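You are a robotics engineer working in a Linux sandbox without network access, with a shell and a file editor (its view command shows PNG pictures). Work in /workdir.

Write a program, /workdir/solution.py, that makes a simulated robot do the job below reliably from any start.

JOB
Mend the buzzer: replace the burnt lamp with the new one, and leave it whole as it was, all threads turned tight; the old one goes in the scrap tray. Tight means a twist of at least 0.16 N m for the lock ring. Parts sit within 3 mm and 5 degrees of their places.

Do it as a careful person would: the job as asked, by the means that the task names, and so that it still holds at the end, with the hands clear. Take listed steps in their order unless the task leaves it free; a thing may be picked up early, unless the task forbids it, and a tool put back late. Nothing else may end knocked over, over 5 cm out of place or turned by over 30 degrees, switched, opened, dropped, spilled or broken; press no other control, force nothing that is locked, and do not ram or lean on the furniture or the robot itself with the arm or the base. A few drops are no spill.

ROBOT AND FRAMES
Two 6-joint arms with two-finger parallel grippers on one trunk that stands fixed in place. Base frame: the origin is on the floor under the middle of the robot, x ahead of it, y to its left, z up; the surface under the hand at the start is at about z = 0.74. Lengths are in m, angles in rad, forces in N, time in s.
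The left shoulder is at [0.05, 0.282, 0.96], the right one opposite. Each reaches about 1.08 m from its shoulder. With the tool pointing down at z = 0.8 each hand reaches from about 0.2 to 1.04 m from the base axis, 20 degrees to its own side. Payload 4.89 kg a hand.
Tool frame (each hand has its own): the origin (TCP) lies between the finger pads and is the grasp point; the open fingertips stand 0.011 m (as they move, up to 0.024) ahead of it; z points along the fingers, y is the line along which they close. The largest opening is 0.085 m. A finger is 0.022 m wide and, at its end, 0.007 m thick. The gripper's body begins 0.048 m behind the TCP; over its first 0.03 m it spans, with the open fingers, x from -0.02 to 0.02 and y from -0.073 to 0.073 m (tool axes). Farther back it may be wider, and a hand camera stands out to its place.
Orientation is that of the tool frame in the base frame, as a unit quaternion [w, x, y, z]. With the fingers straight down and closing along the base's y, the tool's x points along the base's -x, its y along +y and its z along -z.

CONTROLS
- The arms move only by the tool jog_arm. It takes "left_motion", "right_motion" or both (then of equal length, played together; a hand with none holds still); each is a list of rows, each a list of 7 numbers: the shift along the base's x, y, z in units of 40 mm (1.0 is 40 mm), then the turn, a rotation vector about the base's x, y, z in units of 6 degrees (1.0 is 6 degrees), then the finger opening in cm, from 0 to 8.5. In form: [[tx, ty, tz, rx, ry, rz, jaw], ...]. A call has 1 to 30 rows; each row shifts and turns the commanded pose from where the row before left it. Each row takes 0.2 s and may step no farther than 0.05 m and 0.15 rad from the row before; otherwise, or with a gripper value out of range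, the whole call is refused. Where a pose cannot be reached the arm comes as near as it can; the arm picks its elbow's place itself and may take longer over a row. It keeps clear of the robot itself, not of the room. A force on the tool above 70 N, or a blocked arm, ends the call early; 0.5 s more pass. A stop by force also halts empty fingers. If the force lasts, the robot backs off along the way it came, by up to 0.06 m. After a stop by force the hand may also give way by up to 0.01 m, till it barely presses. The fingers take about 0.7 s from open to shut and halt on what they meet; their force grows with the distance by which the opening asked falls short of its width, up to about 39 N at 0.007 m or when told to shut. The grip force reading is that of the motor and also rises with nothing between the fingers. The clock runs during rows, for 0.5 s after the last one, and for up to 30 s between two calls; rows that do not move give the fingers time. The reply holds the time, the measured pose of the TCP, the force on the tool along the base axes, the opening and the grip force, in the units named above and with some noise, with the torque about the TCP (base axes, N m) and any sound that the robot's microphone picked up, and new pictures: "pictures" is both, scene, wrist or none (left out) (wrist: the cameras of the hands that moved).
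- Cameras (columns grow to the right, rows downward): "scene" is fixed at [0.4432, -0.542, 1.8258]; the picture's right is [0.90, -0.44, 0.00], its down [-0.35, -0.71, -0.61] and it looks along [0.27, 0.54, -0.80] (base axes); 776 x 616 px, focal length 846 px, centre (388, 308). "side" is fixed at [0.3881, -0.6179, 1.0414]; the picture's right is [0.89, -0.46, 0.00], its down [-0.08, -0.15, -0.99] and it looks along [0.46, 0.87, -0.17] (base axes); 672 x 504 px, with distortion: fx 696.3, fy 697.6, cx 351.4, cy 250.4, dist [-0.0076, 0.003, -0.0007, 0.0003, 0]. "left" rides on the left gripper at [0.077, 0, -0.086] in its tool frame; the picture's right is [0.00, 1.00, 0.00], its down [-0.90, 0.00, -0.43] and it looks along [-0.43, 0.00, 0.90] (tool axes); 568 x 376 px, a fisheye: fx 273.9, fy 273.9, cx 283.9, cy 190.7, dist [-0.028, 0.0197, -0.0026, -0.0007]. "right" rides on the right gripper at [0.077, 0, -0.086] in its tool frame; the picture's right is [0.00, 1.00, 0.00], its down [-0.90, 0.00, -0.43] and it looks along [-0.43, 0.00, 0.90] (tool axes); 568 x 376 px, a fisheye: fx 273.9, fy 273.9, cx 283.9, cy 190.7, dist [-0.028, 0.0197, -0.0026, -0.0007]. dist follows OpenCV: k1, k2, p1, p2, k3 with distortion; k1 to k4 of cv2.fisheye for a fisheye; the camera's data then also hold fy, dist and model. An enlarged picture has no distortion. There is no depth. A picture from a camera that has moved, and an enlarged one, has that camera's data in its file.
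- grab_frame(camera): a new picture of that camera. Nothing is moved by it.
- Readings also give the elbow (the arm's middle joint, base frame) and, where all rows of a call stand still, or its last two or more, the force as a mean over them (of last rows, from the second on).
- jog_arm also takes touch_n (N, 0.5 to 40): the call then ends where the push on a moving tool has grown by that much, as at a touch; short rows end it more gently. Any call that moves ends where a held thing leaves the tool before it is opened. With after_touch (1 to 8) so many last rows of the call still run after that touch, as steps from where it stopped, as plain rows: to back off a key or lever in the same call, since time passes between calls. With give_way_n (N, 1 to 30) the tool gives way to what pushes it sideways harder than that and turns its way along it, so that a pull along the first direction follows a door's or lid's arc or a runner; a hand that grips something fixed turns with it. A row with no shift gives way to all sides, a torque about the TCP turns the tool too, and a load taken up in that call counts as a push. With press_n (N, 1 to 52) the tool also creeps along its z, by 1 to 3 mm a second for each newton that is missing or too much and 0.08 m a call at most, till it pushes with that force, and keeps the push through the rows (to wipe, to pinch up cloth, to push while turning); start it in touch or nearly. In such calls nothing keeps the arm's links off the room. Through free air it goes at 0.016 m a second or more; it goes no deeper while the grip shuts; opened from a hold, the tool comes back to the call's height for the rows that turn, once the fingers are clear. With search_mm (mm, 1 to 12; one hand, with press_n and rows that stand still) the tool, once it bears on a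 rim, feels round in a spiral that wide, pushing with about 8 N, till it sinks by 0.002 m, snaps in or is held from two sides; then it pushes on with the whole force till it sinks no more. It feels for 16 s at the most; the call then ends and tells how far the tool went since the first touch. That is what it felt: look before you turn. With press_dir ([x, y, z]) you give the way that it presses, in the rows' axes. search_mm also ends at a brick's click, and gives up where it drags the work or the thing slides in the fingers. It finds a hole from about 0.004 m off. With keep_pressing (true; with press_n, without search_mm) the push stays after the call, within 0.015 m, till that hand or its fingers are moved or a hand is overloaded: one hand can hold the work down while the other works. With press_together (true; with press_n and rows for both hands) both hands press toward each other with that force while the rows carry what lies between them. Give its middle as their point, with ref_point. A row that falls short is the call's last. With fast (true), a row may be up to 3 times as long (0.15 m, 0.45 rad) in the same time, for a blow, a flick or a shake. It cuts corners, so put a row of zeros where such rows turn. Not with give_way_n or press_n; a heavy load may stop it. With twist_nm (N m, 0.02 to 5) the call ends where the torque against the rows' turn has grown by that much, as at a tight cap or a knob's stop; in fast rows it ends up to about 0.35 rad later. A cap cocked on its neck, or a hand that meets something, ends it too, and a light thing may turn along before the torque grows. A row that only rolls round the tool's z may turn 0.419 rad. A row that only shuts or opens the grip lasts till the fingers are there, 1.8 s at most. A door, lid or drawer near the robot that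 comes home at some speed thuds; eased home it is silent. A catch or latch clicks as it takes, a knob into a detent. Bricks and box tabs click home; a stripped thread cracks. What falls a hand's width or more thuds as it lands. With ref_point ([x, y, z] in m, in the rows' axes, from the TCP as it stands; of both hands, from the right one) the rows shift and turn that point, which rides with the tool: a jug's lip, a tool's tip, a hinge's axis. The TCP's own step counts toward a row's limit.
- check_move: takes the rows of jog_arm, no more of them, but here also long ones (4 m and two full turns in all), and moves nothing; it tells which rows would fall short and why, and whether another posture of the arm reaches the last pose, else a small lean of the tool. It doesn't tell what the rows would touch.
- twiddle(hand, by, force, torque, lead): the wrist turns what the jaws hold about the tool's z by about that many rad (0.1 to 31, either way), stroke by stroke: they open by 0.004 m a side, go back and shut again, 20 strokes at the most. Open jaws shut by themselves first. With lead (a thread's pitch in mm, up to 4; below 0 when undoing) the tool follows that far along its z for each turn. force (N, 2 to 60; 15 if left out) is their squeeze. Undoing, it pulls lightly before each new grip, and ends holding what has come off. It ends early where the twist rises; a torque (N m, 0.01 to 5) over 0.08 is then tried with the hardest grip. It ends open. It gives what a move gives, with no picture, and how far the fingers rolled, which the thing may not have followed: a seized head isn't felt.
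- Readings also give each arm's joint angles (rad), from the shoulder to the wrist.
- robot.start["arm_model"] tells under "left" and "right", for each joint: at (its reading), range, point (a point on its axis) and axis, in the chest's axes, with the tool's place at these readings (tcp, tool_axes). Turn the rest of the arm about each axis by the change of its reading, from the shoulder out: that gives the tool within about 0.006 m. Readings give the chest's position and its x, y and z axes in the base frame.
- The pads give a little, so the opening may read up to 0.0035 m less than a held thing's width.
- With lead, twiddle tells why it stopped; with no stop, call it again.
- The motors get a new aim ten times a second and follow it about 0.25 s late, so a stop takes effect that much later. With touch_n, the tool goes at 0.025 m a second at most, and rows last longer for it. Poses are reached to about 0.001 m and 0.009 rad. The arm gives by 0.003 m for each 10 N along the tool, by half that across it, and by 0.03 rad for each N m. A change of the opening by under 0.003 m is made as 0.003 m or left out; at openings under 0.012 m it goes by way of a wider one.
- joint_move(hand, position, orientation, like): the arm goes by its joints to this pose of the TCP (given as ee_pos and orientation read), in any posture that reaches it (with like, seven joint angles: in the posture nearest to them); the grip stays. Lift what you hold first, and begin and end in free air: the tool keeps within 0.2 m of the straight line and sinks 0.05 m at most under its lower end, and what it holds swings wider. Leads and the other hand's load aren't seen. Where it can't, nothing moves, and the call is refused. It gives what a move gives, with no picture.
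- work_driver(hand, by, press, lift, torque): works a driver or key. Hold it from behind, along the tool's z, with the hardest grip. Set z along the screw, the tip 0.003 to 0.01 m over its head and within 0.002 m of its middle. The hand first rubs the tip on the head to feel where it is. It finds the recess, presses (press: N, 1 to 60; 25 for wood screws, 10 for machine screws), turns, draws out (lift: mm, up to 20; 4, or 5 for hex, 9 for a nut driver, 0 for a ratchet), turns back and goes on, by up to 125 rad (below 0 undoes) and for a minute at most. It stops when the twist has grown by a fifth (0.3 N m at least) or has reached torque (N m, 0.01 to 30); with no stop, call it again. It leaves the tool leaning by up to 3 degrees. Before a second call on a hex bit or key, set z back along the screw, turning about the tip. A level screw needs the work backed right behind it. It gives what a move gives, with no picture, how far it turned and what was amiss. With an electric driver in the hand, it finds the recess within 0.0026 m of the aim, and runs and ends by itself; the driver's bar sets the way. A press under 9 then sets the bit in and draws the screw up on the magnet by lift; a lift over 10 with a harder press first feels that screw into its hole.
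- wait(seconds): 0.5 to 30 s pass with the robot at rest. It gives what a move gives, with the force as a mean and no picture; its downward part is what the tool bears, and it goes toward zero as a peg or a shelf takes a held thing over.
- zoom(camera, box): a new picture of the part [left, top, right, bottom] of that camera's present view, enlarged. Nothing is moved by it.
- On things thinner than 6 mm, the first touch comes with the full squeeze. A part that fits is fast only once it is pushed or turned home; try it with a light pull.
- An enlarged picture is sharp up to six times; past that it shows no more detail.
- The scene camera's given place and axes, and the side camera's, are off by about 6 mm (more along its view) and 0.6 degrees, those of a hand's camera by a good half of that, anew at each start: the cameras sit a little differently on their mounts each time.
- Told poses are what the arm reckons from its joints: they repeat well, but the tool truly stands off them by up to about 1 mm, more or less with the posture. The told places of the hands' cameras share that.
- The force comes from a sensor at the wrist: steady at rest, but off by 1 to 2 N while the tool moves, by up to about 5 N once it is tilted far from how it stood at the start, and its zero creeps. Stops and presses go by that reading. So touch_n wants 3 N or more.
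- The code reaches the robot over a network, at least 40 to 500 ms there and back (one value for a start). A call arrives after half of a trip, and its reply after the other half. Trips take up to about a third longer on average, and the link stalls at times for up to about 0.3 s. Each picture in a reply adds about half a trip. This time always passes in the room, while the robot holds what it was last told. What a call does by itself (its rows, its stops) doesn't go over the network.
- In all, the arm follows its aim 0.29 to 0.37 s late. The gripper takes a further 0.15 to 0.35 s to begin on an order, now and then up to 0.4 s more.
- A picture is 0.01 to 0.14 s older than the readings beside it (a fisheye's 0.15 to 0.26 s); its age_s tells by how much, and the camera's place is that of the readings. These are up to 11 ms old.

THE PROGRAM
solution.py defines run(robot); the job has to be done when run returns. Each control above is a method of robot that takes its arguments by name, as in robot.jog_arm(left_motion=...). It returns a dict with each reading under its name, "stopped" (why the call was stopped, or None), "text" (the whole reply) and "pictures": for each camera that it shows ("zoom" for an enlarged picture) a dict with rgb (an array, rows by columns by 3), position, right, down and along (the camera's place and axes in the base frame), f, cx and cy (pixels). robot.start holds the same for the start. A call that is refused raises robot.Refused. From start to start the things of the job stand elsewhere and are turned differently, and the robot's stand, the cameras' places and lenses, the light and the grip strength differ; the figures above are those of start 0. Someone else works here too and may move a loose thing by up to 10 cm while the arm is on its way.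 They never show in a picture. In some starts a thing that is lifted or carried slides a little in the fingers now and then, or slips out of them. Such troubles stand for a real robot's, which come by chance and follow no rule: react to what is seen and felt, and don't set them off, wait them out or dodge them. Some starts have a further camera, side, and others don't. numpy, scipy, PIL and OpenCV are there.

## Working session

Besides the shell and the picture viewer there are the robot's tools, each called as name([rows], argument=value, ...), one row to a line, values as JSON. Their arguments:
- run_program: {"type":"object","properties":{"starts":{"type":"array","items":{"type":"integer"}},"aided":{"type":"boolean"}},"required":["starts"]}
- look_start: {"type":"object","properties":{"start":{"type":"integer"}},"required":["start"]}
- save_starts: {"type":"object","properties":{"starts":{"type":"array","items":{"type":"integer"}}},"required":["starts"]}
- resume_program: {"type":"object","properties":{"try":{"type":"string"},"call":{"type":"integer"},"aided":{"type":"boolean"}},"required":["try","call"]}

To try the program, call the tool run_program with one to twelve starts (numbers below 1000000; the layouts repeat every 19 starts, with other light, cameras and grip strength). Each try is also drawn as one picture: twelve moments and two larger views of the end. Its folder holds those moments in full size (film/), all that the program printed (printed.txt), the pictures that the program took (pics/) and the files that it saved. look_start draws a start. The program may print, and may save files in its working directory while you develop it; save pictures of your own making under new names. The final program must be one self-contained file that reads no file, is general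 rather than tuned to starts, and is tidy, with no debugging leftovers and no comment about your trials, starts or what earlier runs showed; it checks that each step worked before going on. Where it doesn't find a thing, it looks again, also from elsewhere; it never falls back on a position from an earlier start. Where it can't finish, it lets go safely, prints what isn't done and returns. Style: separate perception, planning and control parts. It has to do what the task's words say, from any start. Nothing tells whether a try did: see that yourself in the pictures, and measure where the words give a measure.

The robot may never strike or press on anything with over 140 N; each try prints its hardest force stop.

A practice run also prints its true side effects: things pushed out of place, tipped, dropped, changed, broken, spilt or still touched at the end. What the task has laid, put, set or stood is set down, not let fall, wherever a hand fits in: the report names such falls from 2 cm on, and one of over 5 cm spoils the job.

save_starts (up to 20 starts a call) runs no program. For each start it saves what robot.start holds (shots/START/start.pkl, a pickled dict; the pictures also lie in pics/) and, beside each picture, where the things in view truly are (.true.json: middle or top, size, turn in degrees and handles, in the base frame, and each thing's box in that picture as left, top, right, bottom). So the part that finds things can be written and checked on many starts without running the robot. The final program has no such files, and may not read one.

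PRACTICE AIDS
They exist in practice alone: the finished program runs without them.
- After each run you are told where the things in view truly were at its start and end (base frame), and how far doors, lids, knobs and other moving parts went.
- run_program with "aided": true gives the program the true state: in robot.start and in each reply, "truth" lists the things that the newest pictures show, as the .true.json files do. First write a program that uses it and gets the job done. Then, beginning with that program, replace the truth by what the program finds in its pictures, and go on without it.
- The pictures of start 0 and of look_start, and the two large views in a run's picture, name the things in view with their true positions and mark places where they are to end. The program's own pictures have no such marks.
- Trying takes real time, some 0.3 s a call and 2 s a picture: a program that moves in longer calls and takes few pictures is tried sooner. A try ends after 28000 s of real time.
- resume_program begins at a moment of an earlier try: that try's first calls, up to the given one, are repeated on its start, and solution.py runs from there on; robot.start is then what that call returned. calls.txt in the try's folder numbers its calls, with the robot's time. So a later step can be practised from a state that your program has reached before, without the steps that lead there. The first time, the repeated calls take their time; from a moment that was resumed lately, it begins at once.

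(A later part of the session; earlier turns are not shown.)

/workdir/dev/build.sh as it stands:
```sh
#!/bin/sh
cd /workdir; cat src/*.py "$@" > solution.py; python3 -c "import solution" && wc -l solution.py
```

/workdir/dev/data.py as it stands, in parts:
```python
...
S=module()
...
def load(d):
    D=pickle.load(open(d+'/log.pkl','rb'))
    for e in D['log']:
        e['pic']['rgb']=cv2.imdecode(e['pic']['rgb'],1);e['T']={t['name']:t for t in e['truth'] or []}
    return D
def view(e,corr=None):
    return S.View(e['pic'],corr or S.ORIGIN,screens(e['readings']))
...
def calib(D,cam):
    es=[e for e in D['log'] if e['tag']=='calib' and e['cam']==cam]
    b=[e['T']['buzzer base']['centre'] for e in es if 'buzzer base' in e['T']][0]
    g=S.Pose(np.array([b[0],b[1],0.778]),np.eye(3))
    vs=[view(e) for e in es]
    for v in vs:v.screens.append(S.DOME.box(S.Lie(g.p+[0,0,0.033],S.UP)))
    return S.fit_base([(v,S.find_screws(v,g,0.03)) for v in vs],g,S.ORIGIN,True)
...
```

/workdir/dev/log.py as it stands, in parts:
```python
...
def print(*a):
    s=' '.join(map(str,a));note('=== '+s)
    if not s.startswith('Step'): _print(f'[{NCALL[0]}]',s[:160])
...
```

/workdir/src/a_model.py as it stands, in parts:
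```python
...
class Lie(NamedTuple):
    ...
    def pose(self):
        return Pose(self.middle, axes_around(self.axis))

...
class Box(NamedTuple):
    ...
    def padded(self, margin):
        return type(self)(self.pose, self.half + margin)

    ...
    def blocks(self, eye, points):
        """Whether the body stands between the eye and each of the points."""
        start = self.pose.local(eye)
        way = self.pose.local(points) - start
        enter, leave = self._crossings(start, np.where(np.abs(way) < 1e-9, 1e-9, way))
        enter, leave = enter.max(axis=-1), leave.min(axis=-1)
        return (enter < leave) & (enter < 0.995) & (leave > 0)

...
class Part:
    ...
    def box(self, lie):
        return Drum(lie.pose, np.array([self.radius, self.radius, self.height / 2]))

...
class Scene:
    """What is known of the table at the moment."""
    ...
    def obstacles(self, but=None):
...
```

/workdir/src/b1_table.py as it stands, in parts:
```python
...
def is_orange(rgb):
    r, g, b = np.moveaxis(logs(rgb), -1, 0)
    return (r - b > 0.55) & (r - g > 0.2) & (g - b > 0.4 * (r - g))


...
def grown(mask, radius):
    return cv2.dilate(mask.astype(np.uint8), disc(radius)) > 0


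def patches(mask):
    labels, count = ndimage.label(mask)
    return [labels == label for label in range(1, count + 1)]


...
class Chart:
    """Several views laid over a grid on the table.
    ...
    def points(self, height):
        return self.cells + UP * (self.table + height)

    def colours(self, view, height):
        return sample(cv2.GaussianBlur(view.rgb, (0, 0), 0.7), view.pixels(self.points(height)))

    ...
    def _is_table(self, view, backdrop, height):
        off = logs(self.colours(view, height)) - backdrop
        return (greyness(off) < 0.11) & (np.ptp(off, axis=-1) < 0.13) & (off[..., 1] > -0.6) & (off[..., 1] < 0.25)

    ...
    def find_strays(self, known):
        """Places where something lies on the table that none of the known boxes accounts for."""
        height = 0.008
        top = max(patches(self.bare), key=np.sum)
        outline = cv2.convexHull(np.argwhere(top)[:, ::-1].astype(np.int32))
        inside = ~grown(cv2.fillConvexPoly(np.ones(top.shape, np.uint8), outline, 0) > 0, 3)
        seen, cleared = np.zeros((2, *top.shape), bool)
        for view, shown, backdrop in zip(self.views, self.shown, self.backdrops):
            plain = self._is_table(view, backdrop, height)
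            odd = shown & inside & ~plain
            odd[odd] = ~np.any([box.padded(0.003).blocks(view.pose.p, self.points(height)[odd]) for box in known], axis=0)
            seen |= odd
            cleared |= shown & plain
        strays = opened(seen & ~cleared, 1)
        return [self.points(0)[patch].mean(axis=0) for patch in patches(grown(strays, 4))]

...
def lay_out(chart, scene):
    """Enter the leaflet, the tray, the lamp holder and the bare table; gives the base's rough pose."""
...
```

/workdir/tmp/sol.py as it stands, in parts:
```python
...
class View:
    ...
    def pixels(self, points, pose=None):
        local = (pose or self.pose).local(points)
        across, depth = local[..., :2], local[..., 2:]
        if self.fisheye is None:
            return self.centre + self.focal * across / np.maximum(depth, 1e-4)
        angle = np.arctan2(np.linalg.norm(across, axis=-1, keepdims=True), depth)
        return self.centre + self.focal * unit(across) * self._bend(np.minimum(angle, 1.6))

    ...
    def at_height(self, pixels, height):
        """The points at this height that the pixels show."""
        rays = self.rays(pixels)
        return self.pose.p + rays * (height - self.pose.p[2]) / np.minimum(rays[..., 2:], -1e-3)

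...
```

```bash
s=s.replace("TRAVEL_MARGIN = 0.012\n","TRAVEL_MARGIN = 0.012\nTRAVEL_HEIGHT, CARRY_HEIGHT = 0.105, 0.032     # over the table, of an empty hand and of a load\n")
i=s.index('def placings(');j=s.index('def fitting_pose(')
s=s[:i]+'''def resting_pitches(load):
    """Pitches at which the held part is best let go on a level place."""
    for tilt in load.part.rests:
        pitches = [pitch for pitch in pitches_for(load, tilt) if abs(pitch) < LEAN + 9 * DEG]
        if pitches:
            return pitches
    return [np.clip(pitches_for(load, load.part.rests[0])[0], -LEAN, LEAN)]


def placings(load, spot, pitches, side, boxes):
    """Poses that rest the held part on the spot with the hand clear, as (cost, pose), best first."""
    found = []
    for (rank, pitch), yaw in product(enumerate(pitches), np.arange(-150, 181, 30) * DEG):
        axes = tool_axes(yaw, pitch)
        pose = Pose(spot - axes @ load.lie.middle, axes)
        pose = pose.shifted(UP * (spot[2] - hand_points(pose, load.width, load)[:, 2].min()))
        cost = strain(pose, side) + 0.5 * rank
        if np.isfinite(cost):
            points = hand_points(pose, load.released, load)
            room = clearance(points[points[:, 2] > spot[2] + 0.012], boxes)
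            if room > 0.005:
                found.append((cost + 200 * max(0, 0.01 - room), pose))
    return sorted(found, key=lambda option: option[0])


def free_spots(scene, near):
    """Bare places on the table in both arms' reach, the nearest first."""
    points, room = scene.bare
    room = np.min([room] + [box.distance(points) for box in scene.obstacles()], axis=0)
    stretch = np.max([np.linalg.norm((points - shoulder(side))[:, :2], axis=1) for side in (1, -1)], axis=0)
    cost = np.linalg.norm(points - near, axis=1) + 4 * np.maximum(0, 0.09 - room) + 3 * np.maximum(0, stretch - 0.84)
    spots = []
    for index in np.argsort(cost):
        if room[index] > 0.055 and all(length(points[index] - spot) > 0.04 for spot in spots):
            spots.append(np.array([*points[index, :2], scene.table]))
            if len(spots) == 12:
                break
    return spots


def table_placings(load, side, scene, near, stage=None):
    """Poses that lay the held part on the table; with a stage, so that a better grip can follow."""
    for spot in free_spots(scene, near):
        options = placings(load, spot, resting_pitches(load), side, scene.obstacles())
        if stage is not None:
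            ahead = [(cost, pose, grips(load.part, load.lie.moved(pose), side, scene, True)) for cost, pose in options]
            options = sorted([(cost + next_grips[0].cost, pose) for cost, pose, next_grips in ahead
                              if next_grips and next_grips[0].stage < stage], key=lambda option: option[0])
        yield from (pose for _, pose in options[:2])


def tray_placings(load, side, scene):
    """Poses that lay the held part in the tray, as flat as the tray's walls allow."""
    pitches = resting_pitches(load)[0] * np.array([1, 0.75, 0.5, 0.25, 0])
    spots = scene.tray.world([(x, y, TRAY_WALL) for x, y in ((0, 0), (0, 0.02), (0, -0.02), (-0.015, 0))])
    options = [(cost + 20 * length(spot - spots[0]), pose)
               for spot in spots for cost, pose in placings(load, spot, pitches, side, scene.obstacles())]
    return [pose for _, pose in sorted(options, key=lambda option: option[0])]


'''+s[j:]
s=s.replace('''    """A part in a hand, with its lie in the tool frame."""
    part: Part
    lie: Lie
''','''    """A part in a hand, with its lie in the tool frame and its width between the fingers."""
    part: Part
    lie: Lie
    width: float

    @property
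    def released(self):
        """The opening that lets go of it."""
        return min(self.width + 2 * self.part.gap, FULL_OPENING)
''')
s+='''

def upright_pose(base, height, opening, yaw=0.0):
    """The hand straight over the neck, its fingertips at this height over the base's top."""
    return Pose(base.p + UP * (height + fingertip(opening)), tool_axes(yaw))


def held(part, lie, tool, width):
    """The load once the fingers have drawn the part to their middle."""
    local = lie.moved(tool.inverse())
    axis = unit(local.axis * [1, 0, 1]) if abs(local.axis[1]) < 0.7 else Y * np.sign(local.axis[1])
    return Load(part, Lie(local.middle * [1, 0, 1], axis), width)
'''
open(C,'w').write(s)
E
cat > src/d_control.py <<'E'


# =============================================================================
# Control
# =============================================================================

class Slip(Setback):
    """A part has left the fingers."""

    def __init__(self, part, place):
        super().__init__(f"the {part.name} slipped out of the fingers")
        self.part, self.place = part, place


class Link:
    """The line to the robot, with its latest readings."""

    def __init__(self, robot):
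        self.robot = robot
        self.readings = robot.start

    def call(self, control, **arguments):
        try:
            reply = getattr(self.robot, control)(**arguments)
        except self.robot.Refused as refusal:
            raise Setback(f"{control} was refused: {refusal}") from None
        if "left_ee_pos" in reply:
            self.readings = reply
        return reply


class Arm:
    """One arm with its gripper and its camera."""

    ROWS_PER_CALL = 30
    CREEP = 0.002       # shift per row where a touch is expected
    PAD_GIVE = 0.0035

    def __init__(self, link, name):
        self.link, self.name = link, name
        self.side = 1 if name == "left" else -1
        self.jaw = FULL_OPENING     # the opening last asked for
        self.load = None
        self.lens = Lens(link.robot.start["pictures"][name], self.pose)

    # ---- readings ----

    def reading(self, name):
        return np.array(self.link.readings[f"{self.name}_{name}"], float)

    @property
    def pose(self):
        w, x, y, z = self.reading("orientation")
        return Pose(self.reading("ee_pos"), Rotation.from_quat([x, y, z, w]).as_matrix())

    @property
    def opening(self):
        return float(self.reading("gripper_width"))

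    @property
    def yaw(self):
        """The hand's yaw, counted on past half a turn as the last joint does."""
        joints = self.reading("joint angles")
        return lean_and_yaw(self.pose.R, self.side * (joints[-1] - joints[0]))[1]

    def boxes(self, camera=True):
        return finger_boxes(self.pose, self.opening) + body_boxes(self.pose) + [camera_box(self.pose)] * camera

    def picture(self, screens):
        """The camera's whole view; screens are the bodies that may stand in it."""
        return self.lens.view(self.link.call("grab_frame", camera=self.name)["pictures"][self.name], screens)

    def close_up(self, target, radius, screens):
        box = self.lens.window(self.pose, target, radius)
        return self.lens.view(self.link.call("zoom", camera=self.name, box=box)["pictures"]["zoom"], screens)

    # ---- rows ----

    def row(self, shift=(0, 0, 0), turn=(0, 0, 0)):
        return [*map(float, np.divide(shift, 0.04)), *map(float, np.divide(turn, 6 * DEG)), self.jaw * 100]

    def rows_through(self, poses, stride=0.03, swing=0.13, start=None):
        start = start or self.pose
        path = [start] + trace([start] + poses, self.side, stride, swing, self.yaw)
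        return [self.row(b.p - a.p, rotation_vector(b.R @ a.R.T)) for a, b in zip(path, path[1:])]

    def play(self, rows, **options):
        """Run the rows; tells why they were stopped, or None."""
        for first in range(0, len(rows), self.ROWS_PER_CALL):
            motion = {f"{self.name}_motion": rows[first:first + self.ROWS_PER_CALL]}
            stopped = self.link.call("jog_arm", **motion, **options)["stopped"]
            if stopped and self.load:
                self.link.call("wait", seconds=1.0)
            self.check_load()
            if stopped:
                return stopped
        return None

    def check_load(self):
        if self.load and self.opening < self.load.width / 3:
            part, self.load = self.load.part, None
            raise Slip(part, self.pose.p)

    def can_reach(self, poses):
        rows = self.rows_through(poses, stride=0.3, swing=0.6)[:self.ROWS_PER_CALL]
        reply = self.link.call("check_move", **{f"{self.name}_motion": rows})
        return f"{self.name} hand would fall short" not in reply

    # ---- moves ----

    def move(self, *poses, within=0.003):
        """Go through the poses and come to rest at the last."""
        stopped = self.play(self.rows_through(list(poses)) + [self.row()] * 2)
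        if stopped:
            raise Setback(f"the {self.name} hand was stopped: {stopped}")
        for _ in range(2):
            if length(self.pose.p - poses[-1].p) < within:
                return
            self.play(self.rows_through([poses[-1]], stride=0.01) + [self.row()] * 2)
        if length(self.pose.p - poses[-1].p) > 0.003:
            raise Setback(f"the {self.name} hand fell short of its aim")

    def feel(self, goal, force):
        """Go slowly toward the goal, creeping at the end; tells whether something was touched."""
        way = goal.p - self.pose.p
        near = goal.shifted(-unit(way) * min(length(way), 0.012))
        rows = (self.rows_through([near], stride=0.005, swing=0.02)
                + self.rows_through([goal], stride=self.CREEP, swing=0.02, start=near))
        return bool(self.play(rows + [self.row()], touch_n=force))

    def withdraw(self, shift):
        """Move off in a straight line; letting up on something may end the first try early."""
        goal = self.pose.shifted(shift)
        for _ in range(3):
            if not self.play(self.rows_through([goal], stride=0.01) + [self.row()] * 2):
                return
        raise Setback(f"the {self.name} hand could not move off")

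    def press_down(self, force, **options):
        """Push down on what the hand touches; gives the reply."""
        motion = {f"{self.name}_motion": [self.row()] * 8}
        return self.link.call("jog_arm", **motion, press_n=force, press_dir=[0, 0, -1], **options)

    def screw(self, angle, swing, **options):
        """Turn the hand about the upright and follow the thread; tells why it stopped, or None."""
        count = int(np.ceil(abs(angle) / swing))
        step = self.row(UP * THREAD_PITCH * angle / (2 * np.pi * count), UP * angle / count)
        return self.play([step] * count, **options)

    def tighten(self, torque):
        """Turn a thread on; tells how far it went until it took the torque, or None if it never did."""
        reply = self.link.call("twiddle", hand=self.name, by=0.6, force=25, torque=torque, lead=THREAD_PITCH * 1000)
        self.jaw = self.opening
        return abs(reply["fingers rolled"]) if "torque asked" in (reply["stopped"] or "") else None

    # ---- fingers ----

    def set_jaw(self, opening):
        if opening != self.jaw:
            self.jaw = opening
            self.play([self.row()] * 2)

    def grip(self, width, opening=0.0):
        """Close the fingers toward the opening; tells whether they met something this wide."""
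        self.set_jaw(opening)
        return abs(self.opening - width) < self.PAD_GIVE and self.opening > opening + 0.0005

    def release(self, opening):
        self.load = None
        self.set_jaw(min(opening, FULL_OPENING))
E
cat > src/e_job.py <<'E'


# =============================================================================
# The job
# =============================================================================

SURE = 0.3              # the agreement from which a part counts as seen
TOUCH = 4.0


class Workplace:
    """Both arms, what is known of the table, and getting about over it."""

    def __init__(self, robot):
        link = Link(robot)
        self.left, self.right = self.arms = Arm(link, "left"), Arm(link, "right")
        self.scene = Scene()

    def other(self, arm):
        return self.left if arm is self.right else self.right

    def nearest_first(self, place):
        return sorted(self.arms, key=lambda arm: length(place - shoulder(arm.side)))

    def try_travel(self, arm, goal, then=()):
        """Go to the goal if there is a way, and the poses that follow are in reach too."""
        boxes = self.scene.obstacles() + self.other(arm).boxes()
        poses = route(arm.pose, goal, arm.side, arm.opening, arm.load, boxes, self.scene.table)
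        if poses is None or not arm.can_reach(poses + list(then)):
            return False
        arm.move(*poses)
        return True

    def travel(self, arm, goal):
        if not self.try_travel(arm, goal):
            raise Setback(f"the {arm.name} hand has no way to where it is needed")

    def go_home(self, arm):
        goal = home(arm.side, self.scene.table)
        if length(arm.pose.p - goal.p) > 0.02:
            self.travel(arm, goal)

    def make_room(self, arm):
        self.go_home(self.other(arm))


class Eyes:
    """Moves the hands' cameras about and keeps the scene up to date."""

    CALIBRATION_VIEWS = ((0, 0, 0.26), (-75, 0, 0.21), (75, 0, 0.21), (130, 0, 0.24), (75, -30, 0.22), (-10, -25, 0.24))

    def __init__(self, place):
        self.place, self.scene = place, place.scene
        self.calibrated = False
        self.surveys = 0

    def screens(self, arm, but=None):
        """What may hide something from this arm's camera."""
        boxes = arm.boxes(camera=False) + self.place.other(arm).boxes() + self.scene.obstacles(but)
        return boxes + [holder.load.part.box(holder.load.lie.moved(holder.pose))
                        for holder in self.place.arms if holder.load and holder.load.part is not but]

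    def close_up(self, arm, target, radius, subject=None):
        return arm.close_up(target, radius, self.screens(arm, subject))

    def look_round(self, target, radius, subject=None, count=2, arms=None):
        """Close-ups of a place from different sides; gives (arm, views)."""
        for arm in arms or self.place.nearest_first(target):
            self.place.make_room(arm)
            arm.set_jaw(FULL_OPENING)
            views = []
            for pose in viewpoints(arm.lens.mount, arm.side, target, self.scene.obstacles(subject), self.scene.table):
                eye = pose.world(arm.lens.mount.p)
                fresh = all(angle_between(eye - target, view.pose.p - target) > 25 * DEG for view in views)
                if fresh and len(views) < count and self.place.try_travel(arm, pose):
                    views.append(self.close_up(arm, target, radius, subject))
            if views:
                return arm, views
        return None, []

    # ---- the whole table ----

    def take_stock(self):
        """Find the things on the table, and every part whose place is not known."""
        if not self.calibrated:
            self.survey()
            self.calibrate()
        chart = self.survey()
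        if self.scene.tray is None:
            raise Setback("the scrap tray is not to be seen")
        self.find_base()
        strays = chart.find_strays(self.scene.obstacles())
        for part in PARTS:
            if part not in self.scene.fitted and part not in self.scene.lies:
                self.search(part, strays)

    def survey(self):
        """Look down on the table from four places, which differ from one survey to the next."""
        ahead, aside = ((0, 0), (0.02, 0.03), (-0.04, 0.08), (0.03, -0.04))[self.surveys % 4]
        self.surveys += 1
        views = []
        for x in (0.58, 0.80):
            for arm in sorted(self.place.arms, key=lambda arm: arm.side * arm.pose.p[1]):
                arm.set_jaw(FULL_OPENING)
                station = np.array([x + ahead, arm.side * (0.2 + aside), self.scene.table + 0.31])
                self.place.travel(arm, Pose(station, DOWN))
            views += [arm.picture(arm.boxes(camera=False) + self.place.other(arm).boxes()) for arm in self.place.arms]
        chart = Chart(views, self.scene.table)
        self.scene.base = lay_out(chart, self.scene)
        if self.scene.base is None:
            raise Setback("the buzzer is not to be seen")
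        return chart

    def calibrate(self):
        """Work out how each camera really sits, and the table's height, from the base's screws."""
        heights = []
        for arm in self.place.arms:
            self.place.make_room(arm)
            sightings, rough = [], self.scene.base
            for yaw, pitch, distance in self.CALIBRATION_VIEWS:
                pose = viewpoint(arm.lens.mount, rough.p, -arm.side * yaw * DEG, pitch * DEG, distance)
                if self.place.try_travel(arm, pose):
                    view = self.close_up(arm, rough.p, 0.1)
                    sightings.append((view, find_screws(view, rough, 0.03)))
            if sum(len(screws) > 2 for _, screws in sightings) < 4:
                raise Setback("the base's screws are not to be seen")
            base, correction, misfit = fit_base(sightings, rough, arm.lens.correction, calibrate=True)
            if misfit > 4:
                raise Setback("the pictures of the base do not agree")
            arm.lens.correction, self.scene.base = correction, base
            heights.append(base.p[2])
        self.scene.table = np.mean(heights) - BASE_SIZE[2]
        self.calibrated = True

    # ---- the base and the tray ----

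    def place_base(self, arm, views, doubt):
        sightings = [(view, find_screws(view, self.scene.base, doubt)) for view in views]
        if any(screws for _, screws in sightings):
            base, _, misfit = fit_base(sightings, self.scene.base, arm.lens.correction, calibrate=False)
            if misfit < 6:
                self.scene.base = base
                return
        raise Setback("the buzzer is not where it was")

    def find_base(self, arms=None):
        self.place_base(*self.look_round(self.scene.base.p, 0.1, count=1, arms=arms), doubt=0.03)

    def check_base(self, arm):
        """Take the base's place anew from where the hand stands."""
        self.place_base(arm, [self.close_up(arm, self.scene.base.p, 0.1)], doubt=0.015)

    def check_tray(self, arm):
        if tray_share(arm.picture(self.screens(arm)), self.scene.tray) < 0.8:
            raise Setback("the scrap tray is not where it was")

    # ---- the parts ----

    def search(self, part, strays):
        """Look at the likely places for a missing part, the nearest first."""
        scene = self.scene
        last = scene.lost.get(part, scene.base.p)
        corners = scene.base.world([(x, y, 0) for x in (0.03, -0.03) for y in (0.04, -0.04)])
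        places = ([(stray, 0.03, 0.0) for stray in strays] + [(corner, 0.045, 0.3) for corner in corners]
                  + [(scene.tray.p, 0.065, 0.3)])
        if part in scene.lost and length((last - scene.base.p)[:2]) < 0.04:
            seat = scene.seated(part, proud=True)
            _, views = self.look_round(seat.middle, 0.05, part)
            if views and self.sits_on_neck(part, views, seat):
                return scene.note_fitted(part)
        for spot, reach, _ in sorted(places, key=lambda place: length((place[0] - last)[:2]) + place[2]):
            if any(other.box(lie).distance(spot) < 0.005 and reach < 0.04 for other, lie in scene.lies.items()):
                continue
            _, views = self.look_round(spot + UP * 0.01, reach + part.radius + 0.01, part)
            if views:
                score, lie = match_resting(part, views, spot, reach, scene)
                if score > SURE:
                    return scene.note(part, lie)
        raise Setback(f"the {part.name} is not to be found")

    @staticmethod
    def sits_on_neck(part, views, seat):
        score, lie = match_near(part, views, seat, 0.004)
        return score > SURE and length(lie.middle - seat.middle) < 0.003 and lie.tilt < 5 * DEG

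    def check_fitted(self, arm, part, proud=False):
        seat = self.scene.seated(part, proud)
        if not self.sits_on_neck(part, [self.close_up(arm, seat.middle, 0.045, part)], seat):
            self.scene.note_lost(part, seat.middle)
            raise Setback(f"the {part.name} is not on its seat")

    def check_loose(self, arm, part):
        """Take a loose part's place anew from where the hand stands."""
        believed = self.scene.lies[part]
        view = self.close_up(arm, believed.middle, part.radius + 0.028, part)
        score, lie = match_near(part, [view], believed, 0.01)
        if score < SURE:
            self.scene.note_lost(part, believed.middle)
            raise Setback(f"the {part.name} is not where it was")
        self.scene.note(part, lie)
        return lie

    def check_held(self, arm):
        """See whether the part has slid in the fingers, and allow for it."""
        part, believed = arm.load.part, arm.load.lie.moved(arm.pose)
        view = self.close_up(arm, believed.middle, part.radius + 0.02, part)
        score, lie = match_held(part, [view], believed, arm.pose)
        if score < SURE:
            raise Setback(f"the {part.name} is not to be seen in the fingers")
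        if length(lie.middle - believed.middle) > 0.0015 or angle_between(lie.axis, believed.axis) > 4 * DEG:
            arm.load = held(part, lie, arm.pose, arm.load.width)


class Hands:
    """Taking, laying down and holding fast."""

    def __init__(self, place, eyes):
        self.place, self.eyes, self.scene = place, eyes, place.scene

    def take(self, part, arms, for_fitting):
        """Pick a loose part up; gives the arm and its grip."""
        lie = self.scene.lies[part]
        options = [(grip.cost + 0.3 * rank, arm, grip) for rank, arm in enumerate(arms)
                   for grip in grips(part, lie, arm.side, self.scene, for_fitting)[:12]]
        for _, arm, grip in sorted(options, key=lambda option: option[0]):
            self.place.make_room(arm)
            arm.set_jaw(grip.opening)
            if self.place.try_travel(arm, grip.pose.shifted(UP * HOVER), then=[grip.pose]):
                break
        else:
            raise Setback(f"no hand can get at the {part.name}")
        seen = self.eyes.check_loose(arm, part)
        grip = follow(grip, lie, seen)
        arm.move(grip.pose.shifted(UP * HOVER), within=0.0007)
        touched = arm.feel(grip.pose.shifted(-UP * 0.004 * grip.floored), TOUCH)
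        high = arm.pose.p[2] - grip.pose.p[2]
        if touched and high < 0.003:
            arm.withdraw(UP * 0.001)
        if high > 0.003 or not arm.grip(grip.width):
            self.scene.note_lost(part, seen.middle)
            raise Setback(f"the fingers missed the {part.name}")
        self.pick_up(arm, held(part, seen, arm.pose, grip.width), 0.015)
        return arm, grip

    def pick_up(self, arm, load, rise):
        self.scene.forget(load.part)
        arm.load = load
        arm.withdraw(UP * rise)

    def take_for_fitting(self, part, arms):
        """Take a part, laying it down and gripping anew until it is held the right way up."""
        for _ in range(4):
            arm, grip = self.take(part, arms, for_fitting=True)
            if grip.stage == 0:
                return arm
            self.lay_down(arm, table_placings(arm.load, arm.side, self.scene, arm.pose.p, grip.stage))
        raise Setback(f"the {part.name} could not be turned the right way up")

    def park(self, arm):
        self.lay_down(arm, table_placings(arm.load, arm.side, self.scene, arm.pose.p))

    def lay_down(self, arm, poses, last_look=None):
        """Set the held part down at the first of the poses that turns out to be free."""
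        for pose in islice(poses, 12):
            if not self.place.try_travel(arm, pose.shifted(UP * CARRY_HEIGHT), then=[pose]):
                continue
            if last_look:
                last_look(arm)
            if arm.feel(pose.shifted(-UP * 0.012), TOUCH) and arm.pose.p[2] < pose.p[2] + 0.009:
                break
            arm.withdraw(UP * 0.01)
        else:
            raise Setback(f"there is no place to lay the {arm.load.part.name}")
        part, lie = arm.load.part, settled(arm.load, arm.pose, self.scene)
        arm.release(arm.load.released)
        self.scene.note(part, lie)
        arm.withdraw(UP * HOVER)
        self.eyes.check_loose(arm, part)

    def brace(self, arm, at_neck, force):
        """Hold the base down."""
        pose, opening = brace_pose(self.scene.base, arm.side, at_neck)
        arm.set_jaw(opening)
        self.place.travel(arm, pose.shifted(UP * 0.015 - pose.R[:, 2] * 0.07))
        hindered = arm.feel(pose.shifted(UP * 0.008), 6)
        if hindered or not arm.feel(pose.shifted(-UP * 0.005), 5) or arm.pose.p[2] > pose.p[2] + 0.004:
            raise Setback("the bracing hand did not come to rest on the base")
        arm.press_down(force, keep_pressing=True)

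    @staticmethod
    def back_out(arm):
        arm.withdraw(UP * 0.015 - arm.pose.R[:, 2] * 0.06)

    def let_go(self):
        """Come away from the work, and lay down whatever is held."""
        for arm in sorted(self.place.arms, key=lambda arm: arm.jaw >= arm.opening - 0.001):
            if arm.load:
                arm.withdraw(UP * 0.005)
                continue
            if arm.jaw < arm.opening - 0.001:
                arm.release(arm.opening + 0.012)
            if arm.pose.p[2] < self.scene.table + 0.12:
                self.back_out(arm)
        for arm in self.place.arms:
            if arm.load:
                self.place.make_room(arm)
                self.park(arm)


class Repair:
    """The steps of the job. What has been done is read from the scene, so each can be tried again."""

    STROKE = 135 * DEG
    RING_GRIP = 0.009       # height of the fingertips over the base's top while they turn the ring
    RING_OPENING = 0.074
    TIGHT = 0.25            # N m, safely over the 0.16 that is asked for

    def __init__(self, robot):
        self.place = Workplace(robot)
        self.scene = self.place.scene
        self.eyes = Eyes(self.place)
        self.hands = Hands(self.place, self.eyes)
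        self.lamp_is_home = self.ring_is_tight = self.checked = False

    def steps_left(self):
        fitted, old = self.scene.fitted, self.scene.lies.get(OLD_LAMP)
        opening = not self.lamp_is_home
        steps = [(opening and RING in fitted, "take the lock ring off", self.take_off_ring),
                 (opening and DOME in fitted, "take the dome off", self.take_off_dome),
                 (not (old and self.scene.in_tray(old.middle)), "put the burnt lamp in the tray", self.scrap_lamp),
                 (NEW_LAMP not in fitted, "put the new lamp in", self.insert_lamp),
                 (opening, "press the new lamp home", self.press_lamp_home),
                 (opening or DOME not in fitted, "put the dome on", self.put_on_dome),
                 (opening or RING not in fitted, "put the lock ring on", self.put_on_ring),
                 (not self.ring_is_tight, "turn the lock ring tight", self.screw_ring_down),
                 (not self.checked, "check the work and clear the hands", self.check_work)]
        return [(name, step) for needed, name, step in steps if needed]

    def stand_over_neck(self, arm, opening, yaw=0.0):
        """Bring the open hand over the buzzer and take its place anew."""
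        self.place.make_room(arm)
        arm.set_jaw(opening)
        self.place.travel(arm, upright_pose(self.scene.base, 0.075, opening, yaw))
        self.eyes.check_base(arm)
        arm.move(upright_pose(self.scene.base, 0.075, opening, yaw), within=0.001)

    # ---- the ring ----

    def stroke_ends(self, arm):
        """The yaws between which a hand turns with its camera away from the other, clockwise end first."""
        return sorted([0.0, -arm.side * self.STROKE])

    def ring_pose(self, yaw):
        return upright_pose(self.scene.base, self.RING_GRIP, RING.width, yaw)

    def reach_for_ring(self, arm):
        """Brace the base with the other hand and bring the open fingers down beside the ring."""
        self.stand_over_neck(arm, self.RING_OPENING)
        self.hands.brace(self.place.other(arm), at_neck=False, force=20)
        if arm.feel(self.ring_pose(0.0), 5):
            raise Setback("the fingers met something beside the lock ring")

    def grip_ring(self, arm, yaw, opening):
        arm.set_jaw(self.RING_OPENING)
        arm.move(self.ring_pose(yaw), within=0.001)
        if not arm.grip(RING.width, opening):
            self.scene.note_lost(RING, self.scene.base.p)
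            raise Setback("the lock ring is not on the neck")

    def take_off_ring(self):
        arm = self.place.right
        self.ring_is_tight = False
        self.reach_for_ring(arm)
        for stroke in range(16):
            self.grip_ring(arm, self.stroke_ends(arm)[0], 0.0)
            arm.screw(self.STROKE, 0.3 if stroke else 0.1)
            gripped = arm.pose
            if not arm.feel(gripped.shifted(UP * 0.007), TOUCH):
                break
        else:
            raise Setback("the lock ring does not come off")
        self.scene.forget(RING)
        arm.load = held(RING, self.scene.seated(RING, proud=True), gripped, RING.width)
        self.hands.back_out(self.place.other(arm))
        self.place.make_room(arm)
        self.hands.park(arm)

    def put_on_ring(self):
        self.set_on_neck(self.hands.take_for_fitting(RING, [self.place.right, self.place.left]))

    def screw_ring_down(self):
        arm = self.place.right
        self.reach_for_ring(arm)
        last, first = self.stroke_ends(arm)
        for _ in range(14):
            self.grip_ring(arm, first, RING.width - 0.003)
            if arm.screw(last - first, 0.14, twist_nm=0.1) and self.takes_torque(arm):
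                break
        else:
            self.refit_ring("the lock ring does not take the thread")
        arm.set_jaw(self.RING_OPENING)
        self.hands.back_out(self.place.other(arm))
        if abs(self.ring_height(arm) - RING.seat - RING.height) > 0.002:
            self.refit_ring("the lock ring is tight before it is down")
        self.ring_is_tight = True

    def takes_torque(self, arm):
        """Tighten the ring; it is tight if a second go hardly turns it."""
        for _ in range(4):
            arm.set_jaw(self.RING_OPENING)
            arm.move(self.ring_pose(-arm.side * 90 * DEG), within=0.001)
            turned = arm.tighten(self.TIGHT)
            if turned is None:
                return False
            if turned < 0.08:
                return True
        return False

    def ring_height(self, arm):
        """Feel how high the ring's top stands over the base's top."""
        opening, top = DOME.width + 0.006, RING.seat + RING.height
        arm.move(self.ring_pose(0.0), upright_pose(self.scene.base, top + 0.012, opening), within=0.001)
        arm.set_jaw(opening)
        arm.feel(upright_pose(self.scene.base, top - 0.004, opening), TOUCH)
        height = arm.pose.p[2] - fingertip(opening) - self.scene.base.p[2]
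        arm.withdraw(UP * HOVER)
        return height

    def refit_ring(self, reason):
        self.hands.let_go()
        self.take_off_ring()
        raise Setback(reason)

    # ---- the dome ----

    def take_off_dome(self):
        arm, lie = self.place.right, self.scene.seated(DOME)
        self.stand_over_neck(arm, DOME.width + 2 * DOME.gap)
        height = DOME.seat + DOME.height / 2 + DOME.holds[0] - DOME.depth
        if arm.feel(upright_pose(self.scene.base, height, DOME.width), TOUCH) or not arm.grip(DOME.width):
            self.scene.note_lost(DOME, lie.middle)
            raise Setback("the fingers missed the dome")
        self.hands.pick_up(arm, held(DOME, self.scene.seated(DOME), arm.pose, DOME.width), 0.015)
        self.hands.park(arm)

    def put_on_dome(self):
        self.set_on_neck(self.hands.take_for_fitting(DOME, [self.place.right, self.place.left]))

    # ---- the lamps ----

    def scrap_lamp(self):
        arms = self.place.nearest_first(self.scene.tray.p)
        if OLD_LAMP in self.scene.fitted:
            arm = self.pull_lamp(arms[0])
        else:
            arm, _ = self.hands.take(OLD_LAMP, arms, for_fitting=False)
        self.hands.lay_down(arm, tray_placings(arm.load, arm.side, self.scene), last_look=self.eyes.check_tray)

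    def pull_lamp(self, arm):
        """Draw the burnt lamp out of its socket while the other hand holds the base down."""
        bracer = self.place.other(arm)
        self.stand_over_neck(arm, OLD_LAMP.width + 2 * OLD_LAMP.gap)
        self.eyes.check_fitted(arm, OLD_LAMP)
        lie = self.scene.seated(OLD_LAMP)
        pose = pulling_pose(lie, brace_pose(self.scene.base, bracer.side, True)[0].R[:, 2])
        self.place.travel(arm, pose.shifted(-pose.R[:, 2] * 0.11))
        self.hands.brace(bracer, at_neck=True, force=32)
        if arm.feel(pose, 6) or not arm.grip(OLD_LAMP.width):
            raise Setback("the fingers missed the burnt lamp")
        load = held(OLD_LAMP, lie, arm.pose, OLD_LAMP.width)
        if arm.feel(arm.pose.shifted(UP * 0.026), 40) and arm.pose.p[2] < pose.p[2] + 0.014:
            raise Setback("the burnt lamp does not come out")
        self.scene.forget(OLD_LAMP)
        arm.load = load
        self.hands.back_out(bracer)
        self.place.make_room(arm)
        return arm

    def insert_lamp(self):
        self.lamp_is_home = False
        arms = self.place.nearest_first(self.scene.lies[NEW_LAMP].middle)
        self.set_on_neck(self.hands.take_for_fitting(NEW_LAMP, arms))

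    def press_lamp_home(self):
        arm, top = self.place.right, NEW_LAMP.seat + NEW_LAMP.height
        self.stand_over_neck(arm, NEW_LAMP.width + 2 * NEW_LAMP.gap)
        self.eyes.check_fitted(arm, NEW_LAMP, proud=True)
        arm.set_jaw(0.0)
        pose = upright_pose(self.scene.base, top, 0.0)
        if not arm.feel(pose.shifted(-UP * 0.003), TOUCH) or arm.pose.p[2] > pose.p[2] + 0.005:
            raise Setback("the new lamp is not in its socket")
        snapped = any("snap" in arm.press_down(force)["text"] for force in (28, 46))
        arm.withdraw(UP * 0.04)
        if not snapped:
            raise Setback("the new lamp does not snap home")
        self.lamp_is_home = True

    # ---- for all parts ----

    def set_on_neck(self, arm):
        """Lower the held part onto its place and let go of it there."""
        scene, part = self.scene, arm.load.part

        def resting_pose():
            return fitting_pose(arm.load, scene.seated(part, proud=True), arm.side)

        rise = UP * (scene.summit() + TRAVEL_MARGIN + 0.003 - scene.base.p[2] - part.seat - part.proud)
        self.place.travel(arm, resting_pose().shifted(rise))
        if part is not NEW_LAMP:
            self.eyes.check_base(arm)
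        self.eyes.check_held(arm)
        pose = resting_pose()
        arm.move(pose.shifted(rise), within=0.0005)
        if not arm.feel(pose.shifted(-UP * 0.005), TOUCH) or arm.pose.p[2] > pose.p[2] + 0.003:
            raise Setback(f"the {part.name} does not go down onto its place")
        arm.release(arm.load.released)
        scene.note_fitted(part)
        self.hands.back_out(arm)
        if part is DOME:
            self.eyes.check_fitted(arm, part)

    def check_work(self):
        arm = self.place.right
        self.stand_over_neck(arm, FULL_OPENING)
        self.eyes.check_fitted(arm, DOME)
        arm, views = self.eyes.look_round(self.scene.lies[OLD_LAMP].middle, 0.04, OLD_LAMP, count=1)
        self.eyes.check_tray(arm)
        self.eyes.check_loose(arm, OLD_LAMP)
        for arm in self.place.arms:
            self.place.go_home(arm)
        self.checked = True


MOST_SETBACKS = 12


def run(robot):
    repair = Repair(robot)
    for _ in range(MOST_SETBACKS):
        try:
            repair.hands.let_go()
            repair.eyes.take_stock()
            while steps := repair.steps_left():
                name, step = steps[0]
                print(f"Step: {name}")
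                step()
            print("The buzzer is mended.")
            return
        except Setback as setback:
            print(f"Setback: {setback}")
            if isinstance(setback, Slip):
                repair.scene.note_lost(setback.part, setback.place)
    with suppress(Setback):
        repair.hands.let_go()
        for arm in repair.place.arms:
            repair.place.go_home(arm)
    print("Not done: " + "; ".join(name for name, _ in repair.steps_left()))
E
python3 - <<'E'
def sub(f,a,b):
    s=open(f).read();assert a in s,(f,a);open(f,'w').write(s.replace(a,b,1))
sub('/workdir/src/a_model.py','from functools import lru_cache\nfrom itertools import combinations, product','from contextlib import suppress\nfrom functools import lru_cache\nfrom itertools import combinations, islice, product')
open('/workdir/src/c_planning.py','a').write('''

def follow(grip, planned, seen):
    """The grip carried along from where a part was believed to lie to where it is."""
    turn = heading_of(seen.axis) - heading_of(planned.axis) if abs(planned.axis[2]) < 0.9 else 0.0
    axes = rotation(UP * turn)
    place = np.array([*seen.middle[:2], planned.middle[2]]) + axes @ (grip.pose.p - planned.middle)
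    return grip._replace(pose=Pose(place, axes @ grip.pose.R))


def settled(load, tool, scene):
    """How the part will lie once it is let go."""
    lie = load.lie.moved(tool)
    tilt = min(load.part.rests, key=lambda rest: abs(rest - lie.tilt))
    axis = UP * np.cos(tilt) + level(heading_of(lie.axis)) * np.sin(tilt)
    return load.part.resting([*lie.middle[:2], scene.floor_under(lie.middle)], axis)
''')
E
cat > dev/log.py <<'E'


# ---- development logging ----
import pickle as _pk, sys as _sys, time as _time, traceback as _tb
np.set_printoptions(precision=4,suppress=True,linewidth=170)
LOG=[];TRUTH={};TRACE=[];NCALL=[0];MATCH=[];LINK=[None]
def _stack():
    f=_sys._getframe(2);names=[]
    while f:
        n=f.f_code.co_name
        if n in('run','_run'):break
        if not n.startswith(('_','<')) and n not in('call','play'): names.append(n)
        f=f.f_back
    return '/'.join(names[::-1])
def note(s): TRACE.append(s)
_call=Link.call
def _logged(self,control,**a):
    LINK[0]=self;tag=_stack();NCALL[0]+=1
    try: r=_call(self,control,**a)
    except Setback as e: note(f'{NCALL[0]} {tag} REFUSED {e}');raise
    moved=[]
    for t in r.get('truth') or []:
        o=TRUTH.get(t['name']);TRUTH[t['name']]=t
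        if 'centre' in t and (o is None or length(np.subtract(o['centre'],t['centre']))>0.0005 or abs(o.get('tilt',0)-t.get('tilt',0))>1 or (t['name']=='buzzer base' and o['yaw']!=t['yaw'])):
            moved.append(f"{t['name']}{t['centre']}y{t.get('yaw')}t{t.get('tilt')}")
    n='left' if ('left_motion' in a or a.get('hand')=='left' or a.get('camera')=='left') else 'right'
    rd=self.readings
    if control in('jog_arm','twiddle','wait'):
        w,x,y,z=rd[n+'_orientation'];R=Rotation.from_quat([x,y,z,w]).as_matrix();lean,yaw=lean_and_yaw(R,0)
        heard=[l for l in r['text'].split('\n') if l.startswith(('heard','fingers rolled'))]
        note(f"{NCALL[0]} t={r['time']} {tag} {n[0].upper()} p={rd[n+'_ee_pos']} yaw={yaw/DEG:.0f} lean={length(lean)/DEG:.0f} F={rd[n+'_force']} Tz={rd[n+'_torque'][2]} w={rd[n+'_gripper_width']} g={rd[n+'_grasp_force']}"+(f" STOP[{r['stopped'][:90]}]" if r['stopped'] else '')+(f' {heard}' if heard else '')+(' >> '+' '.join(moved) if moved else ''))
    elif control=='check_move':
        k=n+' hand would fall short'
        if k in r: note(f"{NCALL[0]} {tag} SHORT {str(r[k])[:150]}")
    else:
        p=dict(r['pictures'][a['camera'] if control=='grab_frame' else 'zoom']);p['rgb']=cv2.imencode('.png',p['rgb'])[1]
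        rd={k:v for k,v in self.readings.items() if k.startswith(('left','right','time'))}
        LOG.append(dict(n=NCALL[0],tag=tag,cam=a['camera'],kind=control,pic=p,readings=rd,truth=r.get('truth')))
        note(f"{NCALL[0]} {tag} pic#{len(LOG)-1}"+(' >> '+' '.join(moved) if moved else ''))
    return r
Link.call=_logged
_view=Lens.view
def _lview(self,picture,screens):
    v=_view(self,picture,screens);v.index=len(LOG)-1
    LOG[-1]['corr']=tuple(self.correction);LOG[-1]['screens']=[(type(b).__name__,tuple(b.pose),b.half) for b in screens];return v
Lens.view=_lview
def _wrapmatch(name):
    f=globals()[name]
    def g(part,views,*a,**k):
        t0=_time.process_time();q,lie=f(part,views,*a,**k);T=TRUTH.get(part.name)
        err=f" err={((lie.middle-T['centre'])*1000).round(1)} truetilt={T['tilt']}" if T else ''
        b=a[0];bel=f" vs believed {((lie.middle-b.middle)*1000).round(1)} {angle_between(lie.axis,b.axis)/DEG:.1f}deg" if isinstance(b,Lie) else ''
        note(f"    {name} {part.name} pics{[v.index for v in views]} q={q:.2f} at {lie.middle} tilt={lie.tilt/DEG:.0f} head={heading_of(lie.axis)/DEG:.0f}{bel}{err} ({_time.process_time()-t0:.1f}s)")
        MATCH.append(dict(kind=name,part=part.name,pics=[v.index for v in views],q=q,lie=tuple(lie),arg=tuple(b),truth=T,tag=_stack()));return q,lie
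    globals()[name]=g
for _n in [n for n in list(globals()) if n.startswith('match_')]:_wrapmatch(_n)
_fit=fit_base
def fit_base(s,g,c,calibrate):
    r=_fit(s,g,c,calibrate);T=TRUTH.get('buzzer base')
    note(f"    fit_base {[len(x) for _,x in s]} {r[0].p} yaw={heading_of(r[0].R[:,0])/DEG:.1f} misfit={r[2]:.2f}"+(f" err={((r[0].p-T['centre'])[:2]*1000).round(1)}" if T else ''));return r
_share=tray_share
def tray_share(*a):
    r=_share(*a);note(f'    tray_share {r:.2f}');return r
_strays=Chart.find_strays
def _fs(self,k):
    r=_strays(self,k);note(f'    strays {[s[:2].round(3).tolist() for s in r]}');return r
Chart.find_strays=_fs
_print=print
def print(*a):
    s=' '.join(map(str,a));note('=== '+s)
    if not s.startswith('Step'): _print(f'[{NCALL[0]}]',s[:160])
_run=run
def run(robot):
    t0=_time.process_time()
    try: _run(robot)
    except Exception: print(_tb.format_exc()[-150:]);note(_tb.format_exc())
    finally:
        _print('calls',NCALL[0],'pics',len(LOG),'cpu',round(_time.process_time()-t0),'t',LINK[0] and LINK[0].readings['time'])
        open('trace.txt','w').write('\n'.join(TRACE)+'\n')
        st={k:v for k,v in robot.start.items() if k!='pictures'};st['pictures']={k:robot.start['pictures'][k] for k in('left','right')}
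        _pk.dump(dict(start=st,log=LOG,match=MATCH),open('log.pkl','wb'))
E
dev/build.sh dev/log.py; python3 -m pyflakes solution.py 2>/dev/null | head; df -h /workdir | tail -1; du -sh runs
```

```text
2022 solution.py
/dev/vda        252G  1.9G   80G   3% /
396M	runs
```

```bash
cd /workdir && wc -l src/*.py dev/log.py; cat > dev/t_stray.py <<'E'
import sys,time;sys.path.insert(0,'dev')
from data import *
for d in sorted(glob.glob(sys.argv[1])):
    D=load(d);cs={c:calib(D,c) for c in('left','right')}
    es=[e for e in D['log'] if e['tag']=='survey'];vs=[view(e,cs[e['cam']][1]) for e in es]
    T={};[T.update(e['T']) for e in es]
    sc=S.Scene();t0=time.time();ch=S.Chart(vs,0.74);sc.base=S.lay_out(ch,sc);sc.base=cs['right'][0];t1=time.time()
    st=ch.find_strays(sc.obstacles());t2=time.time()
    print(d[-3:],T['new lamp']['centre'][:2],[s[:2].round(3).tolist() for s in st],round(t1-t0,1),round(t2-t1,1))
E
python3 dev/t_stray.py 'runs/017*'
```

```text
  341 src/a_model.py
   77 src/b0_view.py
  205 src/b1_table.py
   70 src/b2_base.py
  231 src/b3_parts.py
  290 src/c_planning.py
  170 src/d_control.py
  557 src/e_job.py
   81 dev/log.py
 2022 total
101 [0.885, -0.184] [[0.616, 0.597], [0.828, 0.602], [0.871, 0.171], [0.885, -0.186], [0.988, -0.119], [1.062, 0.598]] 0.9 0.2
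102 [0.688, -0.057] [[0.687, -0.058], [0.785, 0.3], [0.765, -0.598], [0.971, -0.599], [0.915, 0.069]] 0.9 0.3
103 [0.579, -0.147] [[0.578, -0.146], [0.821, 0.274], [0.997, -0.597], [0.928, 0.03], [0.944, 0.225]] 0.9 0.3
104 [0.617, -0.141] [[0.59, 0.597], [0.618, -0.141], [0.707, 0.19], [0.798, 0.602], [0.913, -0.074], [1.068, 0.601]] 0.9 0.3
105 [0.643, -0.11] [[0.649, 0.23], [0.644, -0.109], [0.847, 0.214], [0.875, -0.595], [0.941, -0.595], [1.044, -0.595]] 0.9 0.3
106 [0.809, -0.262] [[0.787, 0.265], [0.809, -0.263], [0.878, -0.595], [1.037, -0.597]] 0.9 0.3
107 [0.648, -0.179] [[0.863, 0.555], [0.649, -0.179], [0.837, 0.051], [0.994, -0.293]] 0.9 0.3
108 [0.864, -0.057] [[0.756, 0.16], [0.863, -0.057], [0.94, -0.018], [0.943, 0.032], [0.95, 0.192]] 0.9 0.3
109 [0.853, -0.212] [[0.811, 0.244], [0.854, -0.21], [0.916, 0.195], [0.941, 0.015]] 0.9 0.3
110 [0.6, -0.201] [[0.601, -0.199], [0.729, 0.23], [0.936, 0.162]] 0.9 0.3
111 [0.827, -0.25] [[0.808, 0.249], [0.827, -0.248], [0.958, 0.15], [1.056, -0.596]] 0.9 0.3
112 [0.826, -0.211] [[0.842, 0.601], [0.716, 0.177], [0.825, -0.211], [0.955, -0.098]] 0.9 0.3
```

```bash
cd /workdir && python3 - <<'E'
def sub(f,a,b):
    s=open(f).read();assert a in s,(f,a);open(f,'w').write(s.replace(a,b,1))
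sub('src/b1_table.py','''            plain = self._is_table(view, backdrop, height)
''','''            plain = self._is_table(view, backdrop, height) | is_orange(self.colours(view, height))
''')
sub('src/b1_table.py','''        return [self.points(0)[patch].mean(axis=0) for patch in patches(grown(strays, 4))]''',
'''        return [(self.points(0)[strays & patch].mean(axis=0), np.sum(strays & patch) * self.CELL ** 2)
                for patch in patches(grown(strays, 4))]''')
sub('src/b1_table.py','''        """Places where something lies on the table that none of the known boxes accounts for."""''',
'''        """(place, area) of whatever lies on the table or in the tray that no known box accounts for."""''')
sub('dev/t_stray.py','[s[:2].round(3).tolist() for s in st]','[(*s[:2].round(3).tolist(),int(a*1e6)) for s,a in st]')
sub('dev/log.py','[s[:2].round(3).tolist() for s in r]','[(*s[:2].round(3).tolist(),int(a*1e6)) for s,a in r]')
E
python3 dev/t_stray.py 'runs/017*'
```

```text
101 [0.885, -0.184] [(0.612, 0.597, 218), (0.846, 0.603, 3168), (0.886, -0.185, 350), (0.988, -0.107, 2512), (1.061, 0.599, 925)] 0.9 0.3
102 [0.688, -0.057] [(0.687, -0.058, 318), (0.767, -0.598, 150), (0.974, -0.599, 2175), (0.913, 0.079, 1187)] 0.9 0.3
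103 [0.579, -0.147] [(0.578, -0.147, 412), (1.0, -0.597, 1825), (0.928, 0.03, 31), (0.946, 0.244, 1362)] 0.9 0.3
104 [0.617, -0.141] [(0.589, 0.597, 237), (0.618, -0.141, 518), (0.818, 0.603, 3075), (0.918, -0.043, 1437), (1.071, 0.602, 893)] 0.8 0.3
105 [0.643, -0.11] [(0.643, -0.109, 400), (0.846, 0.225, 768), (0.875, -0.595, 81), (0.941, -0.595, 62), (1.049, -0.595, 468)] 0.9 0.4
106 [0.809, -0.262] [(0.809, -0.262, 262), (0.878, -0.595, 31), (1.042, -0.597, 1312)] 1.0 0.4
107 [0.648, -0.179] [(0.872, 0.556, 5987), (0.649, -0.179, 325), (0.801, -0.019, 693), (0.994, -0.294, 281)] 0.9 0.3
108 [0.864, -0.057] [(0.756, 0.085, 656), (0.863, -0.057, 368), (0.94, -0.018, 68), (0.943, 0.032, 106), (0.95, 0.197, 1806)] 0.9 0.3
109 [0.853, -0.212] [(0.854, -0.209, 312), (0.916, 0.195, 62), (0.943, -0.001, 1850)] 0.9 0.3
110 [0.6, -0.201] [(0.601, -0.199, 381), (0.939, 0.174, 893)] 0.9 0.4
111 [0.827, -0.25] [(0.827, -0.249, 356), (0.956, 0.154, 2662), (1.068, -0.596, 1025)] 0.9 0.3
112 [0.826, -0.211] [(0.877, 0.602, 5375), (0.826, -0.211, 356), (0.956, -0.103, 2750)] 0.9 0.3
```

```bash
cd /workdir && python3 - <<'E'
def sub(f,a,b):
    s=open(f).read();assert a in s,(f,a);open(f,'w').write(s.replace(a,b,1))
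sub('src/b1_table.py',''' | is_orange(self.colours(view, height))
''','''
''')
sub('src/b1_table.py','''            odd[odd] = ~np.any([box.padded(0.003).blocks(view.pose.p, self.points(height)[odd]) for box in known], axis=0)
''','''            behind = view.at_height(view.pixels(self.points(height)[odd]), self.table)
            odd[odd] = ~np.any([box.padded(0.003).blocks(view.pose.p, behind) for box in known], axis=0)
''')
sub('src/b1_table.py','on the table or in the tray that','on the table that')
sub('src/b1_table.py','outline, 0) > 0, 3)','outline, 0) > 0, 6)')
sub('src/e_job.py','''        places = ([(stray, 0.03, 0.0) for stray in strays] + [(corner, 0.045, 0.3) for corner in corners]
                  + [(scene.tray.p, 0.065, 0.3)])
''','''        usual = 1.4 * part.radius * max(part.height, 1.4 * part.radius)
        places = ([(stray, 0.03, 0.2 * abs(np.log(area / usual))) for stray, area in strays]
                  + [(corner, 0.045, 0.4) for corner in corners] + [(scene.tray.p, 0.065, 0.4)])
''')
E
python3 dev/t_stray.py 'runs/017*'; dev/build.sh dev/log.py
```

```text
101 [0.885, -0.184] [(0.885, -0.186, 375), (0.953, 0.607, 406), (1.028, 0.61, 131), (1.072, 0.59, 150)] 0.8 0.2
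102 [0.688, -0.057] [(0.687, -0.058, 318)] 1.0 0.2
103 [0.579, -0.147] [(0.578, -0.147, 412)] 0.9 0.2
104 [0.617, -0.141] [(0.617, -0.141, 481), (0.922, 0.608, 500), (1.037, 0.605, 175)] 0.9 0.3
105 [0.643, -0.11] [(0.643, -0.109, 393)] 1.0 0.3
106 [0.809, -0.262] [(0.809, -0.262, 262), (1.08, -0.59, 106)] 0.9 0.3
107 [0.648, -0.179] [(0.649, -0.179, 325), (0.786, -0.015, 50), (0.798, 0.55, 31), (0.835, 0.552, 100), (0.998, 0.555, 2093)] 0.9 0.2
108 [0.864, -0.057] [(0.76, 0.088, 443), (0.863, -0.057, 368)] 0.9 0.3
109 [0.853, -0.212] [(0.854, -0.209, 312)] 0.9 0.3
110 [0.6, -0.201] [(0.601, -0.199, 381)] 0.9 0.3
111 [0.827, -0.25] [(0.827, -0.249, 356), (1.071, -0.59, 200)] 0.9 0.2
112 [0.826, -0.211] [(0.826, -0.211, 356), (0.952, 0.605, 1337), (1.085, 0.592, 68)] 1.0 0.3
2025 solution.py
```

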